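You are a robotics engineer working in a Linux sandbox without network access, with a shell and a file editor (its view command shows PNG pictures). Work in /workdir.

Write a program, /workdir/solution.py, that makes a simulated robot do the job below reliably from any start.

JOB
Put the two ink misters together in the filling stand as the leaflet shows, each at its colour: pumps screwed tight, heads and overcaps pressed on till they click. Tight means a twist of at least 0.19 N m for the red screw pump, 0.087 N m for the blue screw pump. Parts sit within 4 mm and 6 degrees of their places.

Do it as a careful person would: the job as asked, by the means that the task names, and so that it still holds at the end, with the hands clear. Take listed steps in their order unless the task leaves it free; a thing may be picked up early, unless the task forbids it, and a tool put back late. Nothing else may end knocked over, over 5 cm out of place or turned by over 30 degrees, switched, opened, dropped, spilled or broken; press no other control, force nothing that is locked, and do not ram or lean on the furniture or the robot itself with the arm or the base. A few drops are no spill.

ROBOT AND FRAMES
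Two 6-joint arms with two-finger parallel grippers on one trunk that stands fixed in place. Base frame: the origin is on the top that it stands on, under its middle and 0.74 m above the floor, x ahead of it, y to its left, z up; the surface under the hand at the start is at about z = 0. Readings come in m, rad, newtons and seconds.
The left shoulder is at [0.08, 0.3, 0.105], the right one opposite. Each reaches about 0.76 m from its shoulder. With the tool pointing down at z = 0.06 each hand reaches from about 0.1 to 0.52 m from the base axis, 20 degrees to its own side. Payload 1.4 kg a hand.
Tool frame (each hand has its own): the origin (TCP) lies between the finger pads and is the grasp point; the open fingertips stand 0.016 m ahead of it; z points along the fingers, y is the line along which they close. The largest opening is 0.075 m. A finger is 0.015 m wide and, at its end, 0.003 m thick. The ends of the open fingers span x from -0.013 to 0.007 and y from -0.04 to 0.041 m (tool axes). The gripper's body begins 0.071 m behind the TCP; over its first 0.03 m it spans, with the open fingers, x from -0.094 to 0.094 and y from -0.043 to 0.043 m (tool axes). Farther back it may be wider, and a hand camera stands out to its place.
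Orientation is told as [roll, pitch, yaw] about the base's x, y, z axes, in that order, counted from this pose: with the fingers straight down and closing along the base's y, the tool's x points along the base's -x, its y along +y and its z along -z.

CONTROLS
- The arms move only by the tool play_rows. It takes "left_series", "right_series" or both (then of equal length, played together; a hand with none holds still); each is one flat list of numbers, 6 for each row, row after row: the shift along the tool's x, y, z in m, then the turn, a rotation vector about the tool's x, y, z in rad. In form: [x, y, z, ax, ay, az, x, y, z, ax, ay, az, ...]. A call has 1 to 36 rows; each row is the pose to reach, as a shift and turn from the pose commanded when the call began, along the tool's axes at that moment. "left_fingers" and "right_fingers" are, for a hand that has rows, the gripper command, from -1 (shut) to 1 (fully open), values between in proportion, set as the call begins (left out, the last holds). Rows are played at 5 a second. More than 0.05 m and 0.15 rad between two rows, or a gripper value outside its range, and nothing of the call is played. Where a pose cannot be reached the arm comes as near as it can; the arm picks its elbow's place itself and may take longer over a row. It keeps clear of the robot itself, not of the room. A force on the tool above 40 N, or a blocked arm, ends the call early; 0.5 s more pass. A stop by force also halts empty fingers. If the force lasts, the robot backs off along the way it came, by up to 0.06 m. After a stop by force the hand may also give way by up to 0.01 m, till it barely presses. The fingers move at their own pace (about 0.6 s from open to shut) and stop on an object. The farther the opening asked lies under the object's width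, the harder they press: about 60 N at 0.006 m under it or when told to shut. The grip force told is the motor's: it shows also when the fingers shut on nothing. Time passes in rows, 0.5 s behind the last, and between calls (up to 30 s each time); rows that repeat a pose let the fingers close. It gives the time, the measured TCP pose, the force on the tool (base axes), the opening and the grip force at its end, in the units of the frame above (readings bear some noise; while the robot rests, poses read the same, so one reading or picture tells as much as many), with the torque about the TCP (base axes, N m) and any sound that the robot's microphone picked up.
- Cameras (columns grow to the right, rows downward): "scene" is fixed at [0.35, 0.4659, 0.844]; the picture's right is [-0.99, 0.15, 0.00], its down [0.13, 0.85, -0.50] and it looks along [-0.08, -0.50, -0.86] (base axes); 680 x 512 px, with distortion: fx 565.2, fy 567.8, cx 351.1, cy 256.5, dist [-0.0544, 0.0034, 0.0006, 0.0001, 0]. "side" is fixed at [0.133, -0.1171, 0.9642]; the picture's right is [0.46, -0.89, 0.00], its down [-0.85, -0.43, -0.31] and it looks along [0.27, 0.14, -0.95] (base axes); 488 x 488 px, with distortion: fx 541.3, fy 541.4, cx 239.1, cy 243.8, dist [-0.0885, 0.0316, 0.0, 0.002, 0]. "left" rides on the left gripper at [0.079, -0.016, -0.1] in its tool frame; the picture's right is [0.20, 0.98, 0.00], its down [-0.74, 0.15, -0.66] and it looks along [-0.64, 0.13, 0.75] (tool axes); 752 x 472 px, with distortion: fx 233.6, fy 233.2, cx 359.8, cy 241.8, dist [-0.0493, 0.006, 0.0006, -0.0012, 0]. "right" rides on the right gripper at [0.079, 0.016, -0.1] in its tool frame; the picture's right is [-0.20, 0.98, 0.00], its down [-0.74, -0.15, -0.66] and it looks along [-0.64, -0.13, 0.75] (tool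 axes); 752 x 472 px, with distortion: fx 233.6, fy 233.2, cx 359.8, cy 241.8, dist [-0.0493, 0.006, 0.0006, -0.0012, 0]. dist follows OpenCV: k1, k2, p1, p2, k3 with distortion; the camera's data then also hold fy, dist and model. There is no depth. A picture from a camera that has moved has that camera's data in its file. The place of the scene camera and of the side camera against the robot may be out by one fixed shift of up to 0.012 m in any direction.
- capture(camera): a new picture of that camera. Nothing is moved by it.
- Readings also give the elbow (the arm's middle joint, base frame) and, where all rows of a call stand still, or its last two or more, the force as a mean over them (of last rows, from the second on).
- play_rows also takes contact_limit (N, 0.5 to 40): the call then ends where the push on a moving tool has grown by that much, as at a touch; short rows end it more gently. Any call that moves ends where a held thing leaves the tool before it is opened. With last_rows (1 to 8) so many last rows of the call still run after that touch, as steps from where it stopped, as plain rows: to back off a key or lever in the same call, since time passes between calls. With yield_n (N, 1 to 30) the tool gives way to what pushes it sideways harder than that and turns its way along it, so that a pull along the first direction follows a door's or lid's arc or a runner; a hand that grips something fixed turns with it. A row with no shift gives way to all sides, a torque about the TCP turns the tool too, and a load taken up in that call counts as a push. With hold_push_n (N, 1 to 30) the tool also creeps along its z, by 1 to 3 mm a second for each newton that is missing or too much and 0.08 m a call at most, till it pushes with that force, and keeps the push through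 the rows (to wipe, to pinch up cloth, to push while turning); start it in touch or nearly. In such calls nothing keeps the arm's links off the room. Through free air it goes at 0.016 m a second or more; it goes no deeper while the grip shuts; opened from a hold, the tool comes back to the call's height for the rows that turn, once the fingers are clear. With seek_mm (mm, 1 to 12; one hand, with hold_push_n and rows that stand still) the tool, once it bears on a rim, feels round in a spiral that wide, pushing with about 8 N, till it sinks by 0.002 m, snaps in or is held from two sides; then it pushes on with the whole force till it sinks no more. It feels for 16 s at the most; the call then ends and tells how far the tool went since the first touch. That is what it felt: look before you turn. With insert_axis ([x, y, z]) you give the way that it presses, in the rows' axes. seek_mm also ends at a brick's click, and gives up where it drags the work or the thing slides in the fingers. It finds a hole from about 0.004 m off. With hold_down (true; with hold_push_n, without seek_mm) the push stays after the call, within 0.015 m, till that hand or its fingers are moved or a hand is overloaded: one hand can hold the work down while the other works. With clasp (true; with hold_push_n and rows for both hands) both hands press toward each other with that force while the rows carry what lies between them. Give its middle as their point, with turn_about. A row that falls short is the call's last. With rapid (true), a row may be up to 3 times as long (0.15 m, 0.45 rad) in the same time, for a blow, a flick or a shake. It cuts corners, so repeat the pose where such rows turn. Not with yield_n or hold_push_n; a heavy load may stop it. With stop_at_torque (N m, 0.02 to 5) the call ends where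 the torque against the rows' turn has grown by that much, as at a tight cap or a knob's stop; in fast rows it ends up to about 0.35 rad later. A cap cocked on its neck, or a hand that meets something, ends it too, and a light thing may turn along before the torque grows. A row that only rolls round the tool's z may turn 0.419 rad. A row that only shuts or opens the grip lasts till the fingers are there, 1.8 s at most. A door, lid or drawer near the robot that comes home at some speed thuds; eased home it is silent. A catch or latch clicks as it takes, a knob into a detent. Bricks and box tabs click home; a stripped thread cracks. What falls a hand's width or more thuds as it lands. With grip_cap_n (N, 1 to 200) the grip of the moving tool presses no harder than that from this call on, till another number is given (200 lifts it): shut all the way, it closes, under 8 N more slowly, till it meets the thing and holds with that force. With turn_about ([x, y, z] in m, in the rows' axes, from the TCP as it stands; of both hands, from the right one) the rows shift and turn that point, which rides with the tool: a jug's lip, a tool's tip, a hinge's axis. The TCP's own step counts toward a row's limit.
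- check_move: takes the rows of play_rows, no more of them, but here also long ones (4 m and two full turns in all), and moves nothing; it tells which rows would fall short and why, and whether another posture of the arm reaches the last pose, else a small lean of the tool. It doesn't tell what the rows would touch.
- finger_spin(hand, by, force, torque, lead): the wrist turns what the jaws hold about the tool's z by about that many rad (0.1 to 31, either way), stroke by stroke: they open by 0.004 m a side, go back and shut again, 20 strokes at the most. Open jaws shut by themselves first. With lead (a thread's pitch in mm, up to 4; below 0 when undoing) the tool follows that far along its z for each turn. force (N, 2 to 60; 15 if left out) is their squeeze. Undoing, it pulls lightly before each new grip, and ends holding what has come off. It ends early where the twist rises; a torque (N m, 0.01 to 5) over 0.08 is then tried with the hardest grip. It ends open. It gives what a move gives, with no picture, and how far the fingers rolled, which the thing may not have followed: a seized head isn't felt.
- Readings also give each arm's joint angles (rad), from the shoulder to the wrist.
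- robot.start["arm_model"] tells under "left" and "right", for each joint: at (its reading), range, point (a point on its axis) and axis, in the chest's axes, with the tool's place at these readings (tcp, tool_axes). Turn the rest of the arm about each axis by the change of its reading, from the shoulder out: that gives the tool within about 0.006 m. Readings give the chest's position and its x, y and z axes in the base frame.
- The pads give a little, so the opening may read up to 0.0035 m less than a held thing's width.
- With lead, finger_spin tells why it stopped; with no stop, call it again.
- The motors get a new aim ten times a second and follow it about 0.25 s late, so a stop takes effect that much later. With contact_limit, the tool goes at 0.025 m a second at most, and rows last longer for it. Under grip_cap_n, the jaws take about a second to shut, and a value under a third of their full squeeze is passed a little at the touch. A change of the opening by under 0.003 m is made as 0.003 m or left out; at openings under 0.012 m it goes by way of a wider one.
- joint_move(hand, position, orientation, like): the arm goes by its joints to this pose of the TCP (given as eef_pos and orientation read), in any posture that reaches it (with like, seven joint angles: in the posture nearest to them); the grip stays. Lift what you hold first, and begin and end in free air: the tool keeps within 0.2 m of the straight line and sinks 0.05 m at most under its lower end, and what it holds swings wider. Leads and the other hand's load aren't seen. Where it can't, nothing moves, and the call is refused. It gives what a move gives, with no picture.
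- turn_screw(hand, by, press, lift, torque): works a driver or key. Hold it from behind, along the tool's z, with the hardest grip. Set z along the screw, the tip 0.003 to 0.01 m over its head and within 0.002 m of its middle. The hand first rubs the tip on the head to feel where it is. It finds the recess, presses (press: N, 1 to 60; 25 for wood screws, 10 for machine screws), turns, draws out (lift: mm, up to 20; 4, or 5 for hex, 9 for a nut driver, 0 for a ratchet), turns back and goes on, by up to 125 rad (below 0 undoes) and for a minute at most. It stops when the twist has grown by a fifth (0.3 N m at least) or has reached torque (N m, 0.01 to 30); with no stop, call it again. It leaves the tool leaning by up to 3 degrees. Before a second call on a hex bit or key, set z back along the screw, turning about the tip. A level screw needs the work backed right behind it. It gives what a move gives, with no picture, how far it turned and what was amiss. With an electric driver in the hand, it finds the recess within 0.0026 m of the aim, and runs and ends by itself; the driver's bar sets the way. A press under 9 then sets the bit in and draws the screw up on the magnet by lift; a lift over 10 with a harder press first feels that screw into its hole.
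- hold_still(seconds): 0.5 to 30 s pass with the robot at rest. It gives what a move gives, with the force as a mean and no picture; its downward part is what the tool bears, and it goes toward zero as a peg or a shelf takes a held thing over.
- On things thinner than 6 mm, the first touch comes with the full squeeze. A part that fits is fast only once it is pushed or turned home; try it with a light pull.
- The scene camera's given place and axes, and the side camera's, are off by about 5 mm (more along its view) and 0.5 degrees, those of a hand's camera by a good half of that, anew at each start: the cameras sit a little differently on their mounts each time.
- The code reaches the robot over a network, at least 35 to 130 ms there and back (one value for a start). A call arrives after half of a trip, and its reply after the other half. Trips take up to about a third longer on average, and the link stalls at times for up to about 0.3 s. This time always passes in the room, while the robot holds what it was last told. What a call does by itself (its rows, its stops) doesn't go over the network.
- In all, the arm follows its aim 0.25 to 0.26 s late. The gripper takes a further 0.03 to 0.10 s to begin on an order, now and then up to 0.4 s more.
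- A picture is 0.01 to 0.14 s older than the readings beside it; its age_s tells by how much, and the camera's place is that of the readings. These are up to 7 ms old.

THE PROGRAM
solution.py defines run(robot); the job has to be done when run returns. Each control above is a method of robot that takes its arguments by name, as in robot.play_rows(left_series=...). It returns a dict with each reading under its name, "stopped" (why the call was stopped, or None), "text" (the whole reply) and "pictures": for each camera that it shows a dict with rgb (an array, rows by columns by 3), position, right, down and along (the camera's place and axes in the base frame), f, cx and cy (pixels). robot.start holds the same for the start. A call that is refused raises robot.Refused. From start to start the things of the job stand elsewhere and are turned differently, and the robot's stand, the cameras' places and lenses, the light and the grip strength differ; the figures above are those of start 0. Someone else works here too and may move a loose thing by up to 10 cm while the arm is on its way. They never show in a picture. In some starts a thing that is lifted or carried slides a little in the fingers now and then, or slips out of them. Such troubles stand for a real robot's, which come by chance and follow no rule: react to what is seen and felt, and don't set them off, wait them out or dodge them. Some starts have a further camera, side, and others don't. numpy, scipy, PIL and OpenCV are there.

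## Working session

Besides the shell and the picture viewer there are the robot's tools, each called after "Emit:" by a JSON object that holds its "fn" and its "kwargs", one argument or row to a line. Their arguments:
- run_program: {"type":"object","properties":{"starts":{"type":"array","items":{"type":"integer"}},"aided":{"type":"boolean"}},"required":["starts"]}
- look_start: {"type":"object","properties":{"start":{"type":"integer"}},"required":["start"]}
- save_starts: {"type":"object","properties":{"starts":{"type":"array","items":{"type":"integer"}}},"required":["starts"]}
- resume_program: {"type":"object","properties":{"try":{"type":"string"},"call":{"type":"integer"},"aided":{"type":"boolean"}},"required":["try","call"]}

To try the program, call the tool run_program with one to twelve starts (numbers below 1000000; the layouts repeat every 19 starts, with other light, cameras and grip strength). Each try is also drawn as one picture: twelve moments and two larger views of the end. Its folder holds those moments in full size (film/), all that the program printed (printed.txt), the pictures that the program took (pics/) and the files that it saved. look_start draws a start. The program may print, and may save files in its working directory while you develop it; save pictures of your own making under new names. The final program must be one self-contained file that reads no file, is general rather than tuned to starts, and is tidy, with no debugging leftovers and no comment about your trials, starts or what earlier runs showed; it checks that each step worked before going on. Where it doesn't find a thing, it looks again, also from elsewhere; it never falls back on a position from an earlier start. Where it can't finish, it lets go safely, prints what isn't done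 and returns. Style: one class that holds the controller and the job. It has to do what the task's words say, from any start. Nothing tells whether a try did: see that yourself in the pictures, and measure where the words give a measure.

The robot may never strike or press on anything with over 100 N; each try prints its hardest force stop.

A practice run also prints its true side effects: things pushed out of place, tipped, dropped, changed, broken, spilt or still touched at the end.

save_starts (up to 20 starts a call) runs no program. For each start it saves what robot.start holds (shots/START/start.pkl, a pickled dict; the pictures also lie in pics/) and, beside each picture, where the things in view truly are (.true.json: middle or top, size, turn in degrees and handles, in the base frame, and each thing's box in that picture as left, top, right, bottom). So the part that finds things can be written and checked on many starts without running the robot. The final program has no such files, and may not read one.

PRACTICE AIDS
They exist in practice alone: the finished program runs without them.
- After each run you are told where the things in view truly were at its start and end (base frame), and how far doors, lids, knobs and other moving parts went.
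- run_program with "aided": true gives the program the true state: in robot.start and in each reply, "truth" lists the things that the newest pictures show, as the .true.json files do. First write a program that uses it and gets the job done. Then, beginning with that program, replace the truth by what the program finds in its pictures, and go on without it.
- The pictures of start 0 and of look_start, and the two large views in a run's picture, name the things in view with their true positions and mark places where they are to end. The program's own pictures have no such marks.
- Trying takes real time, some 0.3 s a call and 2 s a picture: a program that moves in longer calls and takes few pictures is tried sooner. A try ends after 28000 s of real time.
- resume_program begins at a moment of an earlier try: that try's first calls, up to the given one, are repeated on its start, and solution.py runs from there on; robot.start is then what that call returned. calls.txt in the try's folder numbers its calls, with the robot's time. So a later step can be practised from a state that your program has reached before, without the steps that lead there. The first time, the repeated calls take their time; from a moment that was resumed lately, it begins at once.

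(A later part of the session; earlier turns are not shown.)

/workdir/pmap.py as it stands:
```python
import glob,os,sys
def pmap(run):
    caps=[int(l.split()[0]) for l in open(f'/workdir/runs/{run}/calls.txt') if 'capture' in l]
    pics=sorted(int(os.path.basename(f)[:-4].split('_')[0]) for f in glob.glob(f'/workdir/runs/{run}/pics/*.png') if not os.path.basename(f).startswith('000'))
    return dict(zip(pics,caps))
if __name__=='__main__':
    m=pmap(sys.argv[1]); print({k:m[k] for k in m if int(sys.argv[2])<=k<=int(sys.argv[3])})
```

Emit:
{"fn": "run_program", "kwargs": {
  "starts": [86,87,88,89,90]
}}

```text
start 86: the program ran to its end; ended at 1468 s after 552 calls; force stops 0; side effects: none; picture: runs/103_start86/film.png
truly, at the start (base frame, m): filling stand middle [0.284, 0.056, 0.023], turned 180.0 degrees; red spray bottle middle [0.463, 0.097, 0.051], turned -146.0 degrees; blue spray bottle middle [0.353, 0.249, 0.051], turned -33.0 degrees; red screw pump middle [0.425, -0.173, 0.066], turned -90.0 degrees; red spray head middle [0.337, -0.016, 0.015], turned -5.0 degrees; red overcap middle [0.381, 0.304, 0.021], turned -34.0 degrees; blue screw pump middle [0.425, -0.107, 0.066], turned -90.0 degrees; blue spray head middle [0.284, 0.234, 0.015], turned -177.0 degrees; blue overcap middle [0.406, 0.041, 0.021], turned 153.0 degrees; pump rack middle [0.425, -0.14, 0.045], turned -90.0 degrees; mister project board middle [0.355, 0.1, 0.004], turned -90.0 degrees; mister leaflet middle [0.625, 0.1, 0.133], turned -90.0 degrees; folded teal t-shirt middle [0.326, -0.704, 0.01], turned -91.0 degrees; folded teal t-shirt middle [0.321, -0.709, 0.03], turned -89.0 degrees
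truly, at the end (base frame, m): filling stand middle [0.284, 0.056, 0.023], turned 180.0 degrees; red spray bottle middle [0.329, 0.047, 0.055], turned 22.0 degrees; blue spray bottle middle [0.24, 0.047, 0.055], turned 83.0 degrees; red screw pump middle [0.329, 0.047, 0.072], turned 121.0 degrees; red spray head middle [0.329, 0.047, 0.121], turned 33.0 degrees; red overcap middle [0.329, 0.047, 0.12], turned 100.0 degrees; blue screw pump middle [0.24, 0.047, 0.072], turned 129.0 degrees; blue spray head middle [0.24, 0.047, 0.121], turned -166.0 degrees; blue overcap middle [0.24, 0.047, 0.12], turned -17.0 degrees; pump rack middle [0.425, -0.14, 0.045], turned -90.0 degrees; mister project board middle [0.355, 0.1, 0.004], turned -90.0 degrees; folded teal t-shirt middle [0.321, -0.709, 0.03], turned -89.0 degrees; folded teal t-shirt middle [0.326, -0.704, 0.01], turned -91.0 degrees; mister leaflet middle [0.625, 0.1, 0.133], turned -90.0 degrees
Both misters are put together.

start 87: the program ran to its end; ended at 1410 s after 526 calls; force stops 0; side effects: none; picture: runs/103_start87/film.png
truly, at the start (base frame, m): filling stand middle [0.267, -0.051, 0.023], turned -91.0 degrees; red spray bottle middle [0.418, -0.02, 0.051], turned -4.0 degrees; blue spray bottle middle [0.395, 0.1, 0.051], turned -74.0 degrees; red screw pump middle [0.363, -0.325, 0.066], turned -91.0 degrees; red spray head middle [0.263, -0.236, 0.015], turned 25.0 degrees; red overcap middle [0.312, 0.134, 0.021], turned -29.0 degrees; blue screw pump middle [0.364, -0.259, 0.066], turned -91.0 degrees; blue spray head middle [0.317, -0.022, 0.015], turned -88.0 degrees; blue overcap middle [0.357, -0.097, 0.021], turned -59.0 degrees; pump rack middle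 [0.364, -0.292, 0.045], turned -91.0 degrees; mister project board middle [0.297, -0.051, 0.004], turned -91.0 degrees; mister leaflet middle [0.581, -0.05, 0.133], turned -89.0 degrees
truly, at the end (base frame, m): filling stand middle [0.267, -0.051, 0.023], turned -91.0 degrees; red spray bottle middle [0.277, -0.007, 0.055], turned -176.0 degrees; blue spray bottle middle [0.276, -0.095, 0.055], turned 108.0 degrees; red screw pump middle [0.277, -0.007, 0.072], turned -174.0 degrees; red spray head middle [0.277, -0.007, 0.121], turned 16.0 degrees; red overcap middle [0.277, -0.007, 0.12], turned 106.0 degrees; blue screw pump middle [0.276, -0.095, 0.072], turned 121.0 degrees; blue spray head middle [0.276, -0.095, 0.121], turned 81.0 degrees; blue overcap middle [0.276, -0.095, 0.12], turned 179.0 degrees; pump rack middle [0.364, -0.292, 0.045], turned -91.0 degrees; mister project board middle [0.297, -0.051, 0.004], turned -91.0 degrees; mister leaflet middle [0.581, -0.05, 0.133], turned -89.0 degrees
Both misters are put together.

start 88: the program ran to its end; ended at 2421 s after 959 calls; force stops 0; side effects: none; picture: runs/103_start88/film.png
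truly, at the start (base frame, m): filling stand middle [0.294, 0.094, 0.023], turned -20.0 degrees; red spray bottle middle [0.439, 0.13, 0.051], turned -59.0 degrees; blue spray bottle middle [0.415, 0.356, 0.051], turned 101.0 degrees; red screw pump middle [0.425, -0.123, 0.066], turned -90.0 degrees; red spray head middle [0.346, -0.001, 0.015], turned -10.0 degrees; red overcap middle [0.348, 0.306, 0.021], turned -67.0 degrees; blue screw pump middle [0.425, -0.057, 0.066], turned -90.0 degrees; blue spray head middle [0.345, 0.201, 0.015], turned -63.0 degrees; blue overcap middle [0.432, 0.016, 0.021], turned 178.0 degrees; mister project board middle [0.355, 0.15, 0.004], turned -90.0 degrees; pump rack middle [0.425, -0.09, 0.045], turned -90.0 degrees; mister leaflet middle [0.625, 0.15, 0.133], turned -90.0 degrees; folded teal t-shirt middle [0.326, -0.654, 0.01], turned -91.0 degrees; folded teal t-shirt middle [0.321, -0.659, 0.03], turned -89.0 degrees
truly, at the end (base frame, m): filling stand middle [0.294, 0.094, 0.023], turned -20.0 degrees; red spray bottle middle [0.256, 0.116, 0.055], turned 105.0 degrees; blue spray bottle middle [0.34, 0.086, 0.055], turned -128.0 degrees; red screw pump middle [0.256, 0.116, 0.072], turned 107.0 degrees; red overcap middle [0.256, 0.116, 0.12], turned 87.0 degrees; blue screw pump middle [0.34, 0.086, 0.072], turned 113.0 degrees; blue spray head middle [0.34, 0.086, 0.121], turned -82.0 degrees; blue overcap middle [0.34, 0.086, 0.12], turned 54.0 degrees; mister project board middle [0.355, 0.15, 0.004], turned -90.0 degrees; folded teal t-shirt middle [0.321, -0.659, 0.03], turned -89.0 degrees; folded teal t-shirt middle [0.326, -0.654, 0.01], turned -91.0 degrees; pump rack middle [0.425, -0.089, 0.045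], turned -90.0 degrees; mister leaflet middle [0.625, 0.15, 0.133], turned -90.0 degrees
Both misters are put together.

start 89: the program ran to its end; ended at 1434 s after 556 calls; force stops 0; side effects: none; picture: runs/103_start89/film.png
truly, at the start (base frame, m): filling stand middle [0.325, 0.0, 0.023], turned -90.0 degrees; red spray bottle middle [0.411, 0.027, 0.051], turned 167.0 degrees; blue spray bottle middle [0.411, 0.187, 0.051], turned 114.0 degrees; red screw pump middle [0.425, -0.273, 0.066], turned -90.0 degrees; red spray head middle [0.362, -0.131, 0.015], turned -5.0 degrees; red overcap middle [0.331, 0.185, 0.021], turned -92.0 degrees; blue screw pump middle [0.425, -0.207, 0.066], turned -90.0 degrees; blue spray head middle [0.29, 0.14, 0.015], turned 35.0 degrees; blue overcap middle [0.379, -0.051, 0.021], turned -85.0 degrees; pump rack middle [0.425, -0.24, 0.045], turned -90.0 degrees; mister project board middle [0.355, 0.0, 0.004], turned -90.0 degrees; mister leaflet middle [0.632, 0.06, 0.133], turned -90.0 degrees
truly, at the end (base frame, m): filling stand middle [0.325, 0.0, 0.023], turned -90.0 degrees; red spray bottle middle [0.334, 0.044, 0.055], turned -15.0 degrees; blue spray bottle middle [0.333, -0.044, 0.055], turned -87.0 degrees; red screw pump middle [0.334, 0.044, 0.072], turned 137.0 degrees; red spray head middle [0.334, 0.044, 0.121], turned -4.0 degrees; red overcap middle [0.334, 0.044, 0.12], turned -102.0 degrees; blue screw pump middle [0.333, -0.044, 0.072], turned 129.0 degrees; blue spray head middle [0.333, -0.044, 0.121], turned -3.0 degrees; blue overcap middle [0.333, -0.044, 0.12], turned -115.0 degrees; pump rack middle [0.425, -0.24, 0.045], turned -90.0 degrees;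 mister project board middle [0.355, 0.0, 0.004], turned -90.0 degrees
Both misters are put together.

start 90: the program ran to its end; ended at 1306 s after 501 calls; force stops 0; side effects: none; picture: runs/103_start90/film.png
truly, at the start (base frame, m): filling stand middle [0.242, 0.02, 0.023], turned 88.0 degrees; red spray bottle middle [0.243, 0.262, 0.051], turned 116.0 degrees; blue spray bottle middle [0.423, 0.203, 0.051], turned 156.0 degrees; red screw pump middle [0.375, -0.223, 0.066], turned -90.0 degrees; red spray head middle [0.244, -0.128, 0.015], turned 93.0 degrees; red overcap middle [0.304, 0.265, 0.021], turned -5.0 degrees; blue screw pump middle [0.375, -0.157, 0.066], turned -90.0 degrees; blue spray head middle [0.309, 0.207, 0.015], turned -62.0 degrees; blue overcap middle [0.392, -0.076, 0.021], turned -6.0 degrees; pump rack middle [0.375, -0.19, 0.045], turned -90.0 degrees; mister project board middle [0.305, 0.05, 0.004], turned -90.0 degrees; mister leaflet middle [0.575, 0.05, 0.133], turned -90.0 degrees
truly, at the end (base frame, m): filling stand middle [0.242, 0.02, 0.023], turned 88.0 degrees; red spray bottle middle [0.233, -0.024, 0.055], turned -153.0 degrees; blue spray bottle middle [0.237, 0.064, 0.055], turned -52.0 degrees; red screw pump middle [0.233, -0.024, 0.072], turned 139.0 degrees; red spray head middle [0.233, -0.024, 0.121], turned 103.0 degrees; red overcap middle [0.233, -0.024, 0.12], turned 138.0 degrees; blue screw pump middle [0.237, 0.064, 0.072], turned 131.0 degrees; blue spray head middle [0.237, 0.064, 0.121], turned -55.0 degrees; blue overcap middle [0.237, 0.064, 0.12], turned 77.0 degrees; pump rack middle [0.376, -0.19, 0.045], turned -90.0 degrees; mister project board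 middle [0.305, 0.05, 0.004], turned -90.0 degrees; folded teal t-shirt middle [0.271, -0.759, 0.03], turned -89.0 degrees; folded teal t-shirt middle [0.276, -0.754, 0.01], turned -91.0 degrees; mister leaflet middle [0.575, 0.05, 0.133], turned -90.0 degrees
Both misters are put together.
```

```bash
cd /workdir; grep -n joint_move runs/103_start*/calls.txt | cut -c1-120; cat runs/103_start88/printed.txt
```

```text
runs/103_start86/calls.txt:3:3 3.5 s joint_move
runs/103_start86/calls.txt:5:5 6.7 s joint_move
runs/103_start86/calls.txt:496:496 1314.0 s joint_move
runs/103_start87/calls.txt:3:3 3.6 s joint_move
runs/103_start87/calls.txt:5:5 6.8 s joint_move
runs/103_start88/calls.txt:3:3 3.5 s joint_move
runs/103_start88/calls.txt:5:5 6.6 s joint_move
runs/103_start89/calls.txt:3:3 3.5 s joint_move
runs/103_start89/calls.txt:5:5 6.7 s joint_move
runs/103_start90/calls.txt:3:3 3.6 s joint_move
runs/103_start90/calls.txt:5:5 6.7 s joint_move
Both misters are put together.
```

View /workdir/runs/103_start88/film.png

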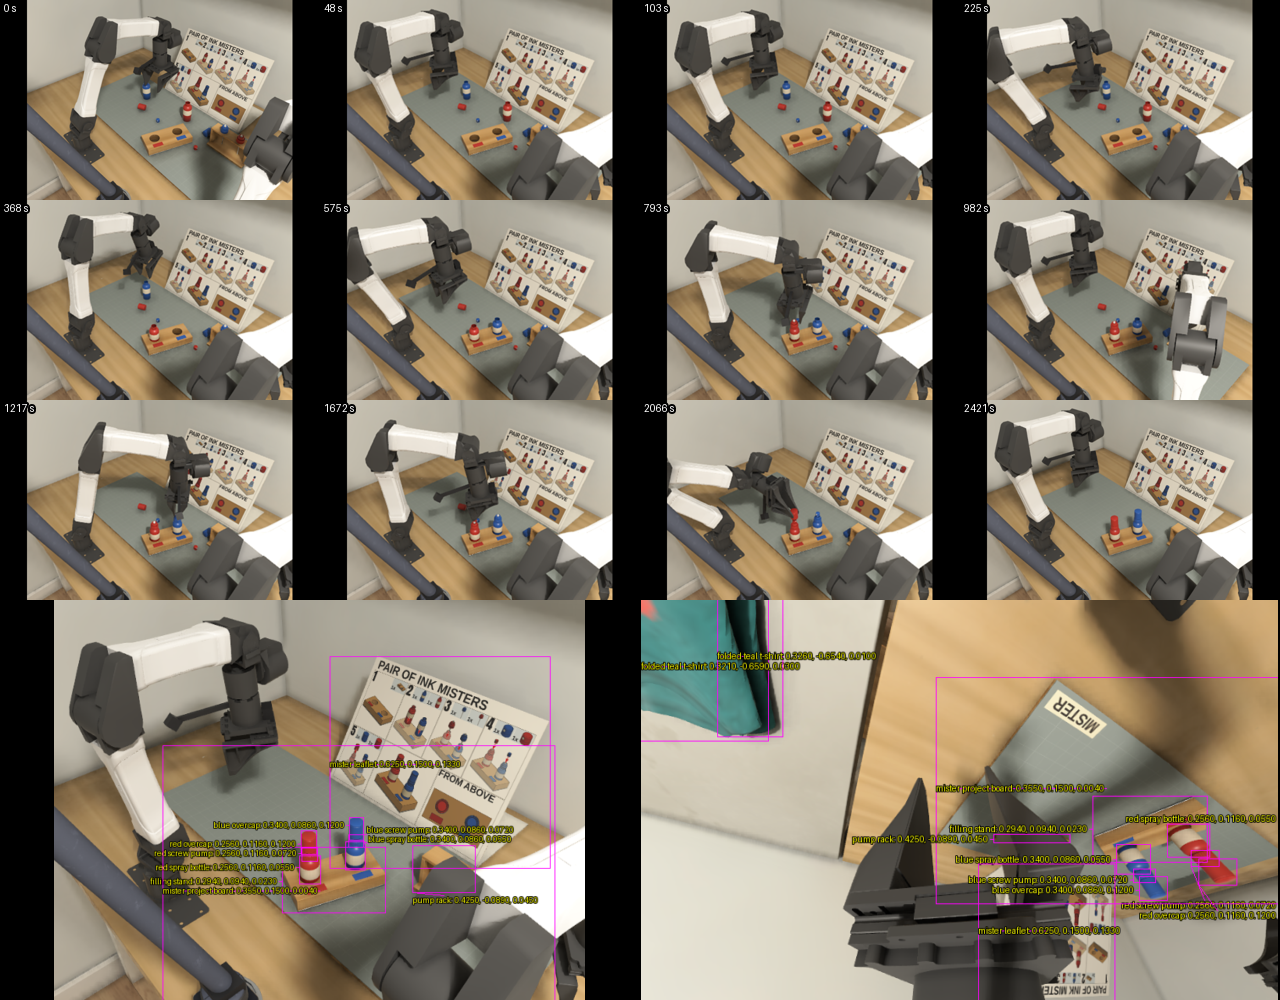

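```bash
cd /workdir && ls runs/103_start88/film; ls runs/103_start88/pics | wc -l; python3 - <<'E'
from PIL import Image
import glob
fs=sorted(glob.glob('runs/103_start88/film/*'))
print(fs)
ims=[Image.open(f).convert('RGB') for f in fs]
print([i.size for i in ims])
E
grep -v "play_rows\|capture" runs/103_start88/calls.txt | head -30; python3 pmap.py 103_start86 480 510
```

```text
00_0s.png
01_48s.png
02_103s.png
03_225s.png
04_368s.png
05_575s.png
06_793s.png
07_982s.png
08_1217s.png
09_1672s.png
10_2066s.png
11_2421s.png
654
['runs/103_start88/film/00_0s.png', 'runs/103_start88/film/01_48s.png', 'runs/103_start88/film/02_103s.png', 'runs/103_start88/film/03_225s.png', 'runs/103_start88/film/04_368s.png', 'runs/103_start88/film/05_575s.png', 'runs/103_start88/film/06_793s.png', 'runs/103_start88/film/07_982s.png', 'runs/103_start88/film/08_1217s.png', 'runs/103_start88/film/09_1672s.png', 'runs/103_start88/film/10_2066s.png', 'runs/103_start88/film/11_2421s.png']
[(640, 400), (640, 400), (640, 400), (640, 400), (640, 400), (640, 400), (640, 400), (640, 400), (640, 400), (640, 400), (640, 400), (640, 400)]
3 3.5 s joint_move
5 6.6 s joint_move
{482: 428, 484: 430, 486: 432, 488: 434, 491: 437, 494: 440, 498: 444, 502: 447, 509: 454}
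```

Emit:
{"fn": "run_program", "kwargs": {
  "starts": [91,92,93,94,95]
}}

```text
start 91: the program ran to its end; ended at 1264 s after 493 calls; force stops 0; side effects: none; picture: runs/104_start91/film.png
truly, at the start (base frame, m): filling stand middle [0.325, 0.0, 0.023], turned -90.0 degrees; red spray bottle middle [0.455, -0.01, 0.051], turned -104.0 degrees; blue spray bottle middle [0.378, 0.177, 0.051], turned 146.0 degrees; red screw pump middle [0.425, -0.273, 0.066], turned -90.0 degrees; red spray head middle [0.344, -0.14, 0.015], turned 100.0 degrees; red overcap middle [0.335, 0.2, 0.024], turned -90.0 degrees; blue screw pump middle [0.425, -0.207, 0.066], turned -90.0 degrees; blue spray head middle [0.304, 0.107, 0.015], turned -134.0 degrees; blue overcap middle [0.467, -0.074, 0.021], turned 84.0 degrees; pump rack middle [0.425, -0.24, 0.045], turned -90.0 degrees; mister project board middle [0.355, 0.0, 0.004], turned -90.0 degrees; mister leaflet middle [0.625, 0.0, 0.133], turned -90.0 degrees
truly, at the end (base frame, m): filling stand middle [0.325, 0.0, 0.023], turned -90.0 degrees; red spray bottle middle [0.334, 0.044, 0.055], turned -81.0 degrees; blue spray bottle middle [0.334, -0.045, 0.055], turned -89.0 degrees; red screw pump middle [0.334, 0.044, 0.072], turned -11.0 degrees; red overcap middle [0.334, 0.044, 0.12], turned -60.0 degrees; blue screw pump middle [0.334, -0.045, 0.072], turned 75.0 degrees; blue overcap middle [0.334, -0.045, 0.12], turned 174.0 degrees; pump rack middle [0.425, -0.24, 0.045], turned -90.0 degrees; mister project board middle [0.355, 0.0, 0.004], turned -90.0 degrees
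Both misters are put together.

start 92: the program ran to its end; ended at 1423 s after 560 calls; force stops 1, the hardest at 40 N; side effects: none; picture: runs/104_start92/film.png
truly, at the start (base frame, m): filling stand middle [0.236, 0.049, 0.023], turned -27.0 degrees; red spray bottle middle [0.297, 0.267, 0.051], turned 71.0 degrees; blue spray bottle middle [0.369, 0.194, 0.051], turned -146.0 degrees; red screw pump middle [0.361, -0.188, 0.066], turned -90.0 degrees; red spray head middle [0.232, -0.091, 0.015], turned 46.0 degrees; red overcap middle [0.27, 0.284, 0.024], turned -90.0 degrees; blue screw pump middle [0.361, -0.122, 0.066], turned -90.0 degrees; blue spray head middle [0.293, 0.221, 0.015], turned -98.0 degrees; blue overcap middle [0.377, 0.029, 0.021], turned 132.0 degrees; pump rack middle [0.361, -0.155, 0.045], turned -90.0 degrees; mister leaflet middle [0.581, 0.108, 0.133], turned -89.0 degrees; mister project board middle [0.291, 0.084, 0.004], turned -90.0 degrees; folded teal t-shirt middle [0.276, -0.704, 0.01], turned -91.0 degrees; folded teal t-shirt middle [0.271, -0.709, 0.03], turned -89.0 degrees
truly, at the end (base frame, m): filling stand middle [0.236, 0.049, 0.023], turned -27.0 degrees; red spray bottle middle [0.199, 0.075, 0.055], turned -154.0 degrees; blue spray bottle middle [0.279, 0.037, 0.055], turned 7.0 degrees; red screw pump middle [0.199, 0.075, 0.072], turned 149.0 degrees; red spray head middle [0.199, 0.075, 0.121], turned 64.0 degrees; red overcap middle [0.199, 0.075, 0.12], turned -169.0 degrees; blue screw pump middle [0.279, 0.037, 0.072], turned 128.0 degrees; blue spray head middle [0.279, 0.037, 0.121], turned -98.0 degrees; blue overcap middle [0.279, 0.037, 0.12], turned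 81.0 degrees; pump rack middle [0.362, -0.155, 0.045], turned -90.0 degrees; mister project board middle [0.291, 0.084, 0.004], turned -90.0 degrees; folded teal t-shirt middle [0.271, -0.709, 0.03], turned -89.0 degrees; folded teal t-shirt middle [0.276, -0.704, 0.01], turned -91.0 degrees; mister leaflet middle [0.581, 0.108, 0.133], turned -89.0 degrees
Both misters are put together.

start 93: the program ran to its end; ended at 1497 s after 589 calls; force stops 0; side effects: none; picture: runs/104_start93/film.png
truly, at the start (base frame, m): filling stand middle [0.255, 0.089, 0.023], turned 176.0 degrees; red spray bottle middle [0.423, 0.078, 0.051], turned 14.0 degrees; blue spray bottle middle [0.383, 0.02, 0.051], turned -166.0 degrees; red screw pump middle [0.375, -0.223, 0.066], turned -90.0 degrees; red spray head middle [0.268, -0.124, 0.015], turned 155.0 degrees; red overcap middle [0.327, 0.215, 0.021], turned 149.0 degrees; blue screw pump middle [0.375, -0.157, 0.066], turned -90.0 degrees; blue spray head middle [0.275, 0.18, 0.015], turned -90.0 degrees; blue overcap middle [0.353, -0.086, 0.021], turned -178.0 degrees; pump rack middle [0.375, -0.19, 0.045], turned -90.0 degrees; mister project board middle [0.305, 0.05, 0.004], turned -90.0 degrees; mister leaflet middle [0.575, 0.05, 0.133], turned -90.0 degrees
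truly, at the end (base frame, m): filling stand middle [0.255, 0.089, 0.023], turned 176.0 degrees; red spray bottle middle [0.3, 0.076, 0.055], turned -152.0 degrees; blue spray bottle middle [0.21, 0.084, 0.055], turned 84.0 degrees; red screw pump middle [0.3, 0.076, 0.072], turned 150.0 degrees; red spray head middle [0.3, 0.076, 0.121], turned 175.0 degrees; red overcap middle [0.3, 0.076, 0.12], turned 69.0 degrees; blue screw pump middle [0.21, 0.084, 0.072], turned -180.0 degrees; blue overcap middle [0.21, 0.084, 0.12], turned 115.0 degrees; pump rack middle [0.375, -0.19, 0.045], turned -90.0 degrees; mister project board middle [0.305, 0.05, 0.004], turned -90.0 degrees; folded teal t-shirt middle [0.271, -0.759, 0.03], turned -89.0 degrees; folded teal t-shirt middle [0.276, -0.754, 0.01], turned -91.0 degrees; mister leaflet middle [0.575, 0.05, 0.133], turned -90.0 degrees
Both misters are put together.

start 94: the program ran to its end; ended at 1376 s after 516 calls; force stops 0; side effects: none; picture: runs/104_start94/film.png
truly, at the start (base frame, m): filling stand middle [0.325, 0.05, 0.023], turned -90.0 degrees; red spray bottle middle [0.391, 0.275, 0.051], turned -30.0 degrees; blue spray bottle middle [0.392, 0.031, 0.051], turned -172.0 degrees; red screw pump middle [0.425, -0.223, 0.066], turned -90.0 degrees; red spray head middle [0.348, -0.069, 0.015], turned -94.0 degrees; red overcap middle [0.344, 0.205, 0.021], turned -153.0 degrees; blue screw pump middle [0.425, -0.157, 0.066], turned -90.0 degrees; blue spray head middle [0.33, 0.16, 0.015], turned 116.0 degrees; blue overcap middle [0.394, -0.022, 0.021], turned 43.0 degrees; pump rack middle [0.425, -0.19, 0.045], turned -90.0 degrees; mister project board middle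 [0.355, 0.05, 0.004], turned -90.0 degrees; mister leaflet middle [0.625, 0.05, 0.133], turned -90.0 degrees
truly, at the end (base frame, m): filling stand middle [0.325, 0.05, 0.023], turned -90.0 degrees; red spray bottle middle [0.335, 0.096, 0.055], turned 132.0 degrees; blue spray bottle middle [0.334, 0.005, 0.055], turned -41.0 degrees; red screw pump middle [0.335, 0.096, 0.072], turned 143.0 degrees; red overcap middle [0.335, 0.096, 0.12], turned 80.0 degrees; blue screw pump middle [0.334, 0.005, 0.072], turned 130.0 degrees; blue overcap middle [0.334, 0.005, 0.12], turned -179.0 degrees; pump rack middle [0.426, -0.19, 0.045], turned -90.0 degrees; mister project board middle [0.355, 0.05, 0.004], turned -90.0 degrees; folded teal t-shirt middle [0.321, -0.759, 0.03], turned -89.0 degrees; folded teal t-shirt middle [0.326, -0.754, 0.01], turned -91.0 degrees
Both misters are put together.

start 95: the program ran to its end; ended at 1356 s after 522 calls; force stops 0; side effects: none; picture: runs/104_start95/film.png
truly, at the start (base frame, m): filling stand middle [0.315, 0.053, 0.023], turned -2.0 degrees; red spray bottle middle [0.323, -0.105, 0.051], turned 79.0 degrees; blue spray bottle middle [0.385, 0.134, 0.051], turned -104.0 degrees; red screw pump middle [0.425, -0.173, 0.066], turned -90.0 degrees; red spray head middle [0.349, -0.038, 0.015], turned -115.0 degrees; red overcap middle [0.366, 0.292, 0.021], turned -88.0 degrees; blue screw pump middle [0.425, -0.107, 0.066], turned -90.0 degrees; blue spray head middle [0.287, 0.266, 0.015], turned 109.0 degrees; blue overcap middle [0.473, -0.001, 0.021], turned 166.0 degrees; pump rack middle [0.425, -0.14, 0.045], turned -90.0 degrees; mister project board middle [0.355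, 0.1, 0.004], turned -90.0 degrees; mister leaflet middle [0.629, 0.09, 0.133], turned -91.0 degrees; folded teal t-shirt middle [0.326, -0.704, 0.01], turned -91.0 degrees; folded teal t-shirt middle [0.321, -0.709, 0.03], turned -89.0 degrees
truly, at the end (base frame, m): filling stand middle [0.315, 0.053, 0.023], turned -3.0 degrees; red spray bottle middle [0.272, 0.062, 0.055], turned -64.0 degrees; blue spray bottle middle [0.361, 0.06, 0.055], turned 72.0 degrees; red screw pump middle [0.272, 0.062, 0.072], turned 138.0 degrees; red spray head middle [0.272, 0.062, 0.121], turned -14.0 degrees; red overcap middle [0.272, 0.062, 0.12], turned 171.0 degrees; blue screw pump middle [0.361, 0.06, 0.072], turned 121.0 degrees; blue spray head middle [0.361, 0.06, 0.121], turned 38.0 degrees; blue overcap middle [0.361, 0.06, 0.12], turned -95.0 degrees; pump rack middle [0.425, -0.14, 0.045], turned -90.0 degrees; mister project board middle [0.355, 0.1, 0.004], turned -90.0 degrees; folded teal t-shirt middle [0.321, -0.709, 0.03], turned -89.0 degrees; folded teal t-shirt middle [0.326, -0.704, 0.01], turned -91.0 degrees
Both misters are put together.
```

```bash
cd /workdir; grep -n joint_move runs/104_start*/calls.txt | grep -v ":3:\|:5:"; cat /tmp/probe2.py; cat res.sh; cat ps.py; cat pz.py; cat pmap.py; head -20 runs/104_start92/calls.txt; grep -v "s play_rows$\|s capture$" runs/104_start92/calls.txt | head; ls runs/104_start92; for s in 91 92 93 94 95; do ls runs/104_start$s/pics | tail -2; done; ls runs/103_start88/pics | tail -2;  ls runs/103_start86/pics | tail -2
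```

```text
runs/104_start92/calls.txt:182:182 434.8 s joint_move
runs/104_start93/calls.txt:493:493 1260.5 s joint_move
runs/104_start95/calls.txt:52:52 104.8 s joint_move
def run(robot):
    s=robot.start
    r=robot.capture(camera='left')
    print({k:s[k] for k in s if k.startswith('left_e') or k.startswith('left_o') or k.startswith('left_f') or k=='time_s'})
    for t in r.get('truth',[]):
        if 'blue' in t['name'] and 'cap' not in t['name']: print(t['name'],t['centre'],t['tilt'],t['foot_top_z'])
cat > /workdir/solution.py <<F
import sys; sys.path.insert(0,'/workdir')
from devbase import *
def run(robot):
    s=resume(robot,'$1',$2); s.patience=${3:-2}; go(s)
F
from PIL import Image, ImageDraw
import sys,os
def sheet(run,ks,out='view/a.png',cols=3,w=600):
    ims=[]
    for k in ks:
        for h in ('left','right'):
            f=f'runs/{run}/pics/{k:03d}_{h}.png'
            if os.path.exists(f):
                im=Image.open(f).convert('RGB'); im=im.resize((w,int(w*im.height/im.width)))
                ImageDraw.Draw(im).text((5,5),f'{k} {h}',fill=(255,255,0)); ims.append(im)
    H=ims[0].height; rows=-(-len(ims)//cols)
    S=Image.new('RGB',(w*cols,H*rows))
    for i,im in enumerate(ims): S.paste(im,((i%cols)*w,(i//cols)*H))
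    S.save(out)
if __name__=='__main__':
    sheet(sys.argv[1],[int(a) for a in sys.argv[2:]])
import sys,glob
from PIL import Image,ImageDraw
run=sys.argv[1]; ks=sys.argv[2:]
tiles=[]
for k in ks:
    f=glob.glob(f'/workdir/runs/{run}/pics/{int(k):03d}_*.png')[0]
    im=Image.open(f).convert('RGB').crop((280,130,440,270)).resize((400,350),Image.LANCZOS)
    im=im.point(lambda v:min(255,int(255*(v/255)**0.7)))
    ImageDraw.Draw(im).text((3,3),k,fill='yellow'); tiles.append(im)
W=5; H=(len(tiles)+W-1)//W
s=Image.new('RGB',(W*400,H*350))
for i,t in enumerate(tiles): s.paste(t,(i%W*400,i//W*350))
s.save('/workdir/view/a.png')
import glob,os,sys
def pmap(run):
    caps=[int(l.split()[0]) for l in open(f'/workdir/runs/{run}/calls.txt') if 'capture' in l]
    pics=sorted(int(os.path.basename(f)[:-4].split('_')[0]) for f in glob.glob(f'/workdir/runs/{run}/pics/*.png') if not os.path.basename(f).startswith('000'))
    return dict(zip(pics,caps))
if __name__=='__main__':
    m=pmap(sys.argv[1]); print({k:m[k] for k in m if int(sys.argv[2])<=k<=int(sys.argv[3])})
1 1.4 s play_rows
2 2.8 s play_rows
3 3.7 s joint_move
4 6.1 s play_rows
5 6.9 s joint_move
6 8.8 s play_rows
7 8.9 s capture
8 12.0 s play_rows
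9 12.2 s capture
10 15.7 s play_rows
11 15.8 s capture
12 17.9 s play_rows
13 18.0 s capture
14 20.9 s play_rows
15 21.0 s capture
16 23.0 s play_rows
17 23.1 s capture
18 25.8 s play_rows
19 25.9 s capture
20 28.0 s play_rows
3 3.7 s joint_move
5 6.9 s joint_move
182 434.8 s joint_move
calls.txt
film
film.png
pics
printed.txt
solution.py
548_left.json
548_left.png
618_left.json
618_left.png
647_right.json
647_right.png
573_left.json
573_left.png
579_right.json
579_right.png
998_left.json
998_left.png
609_left.json
609_left.png
```

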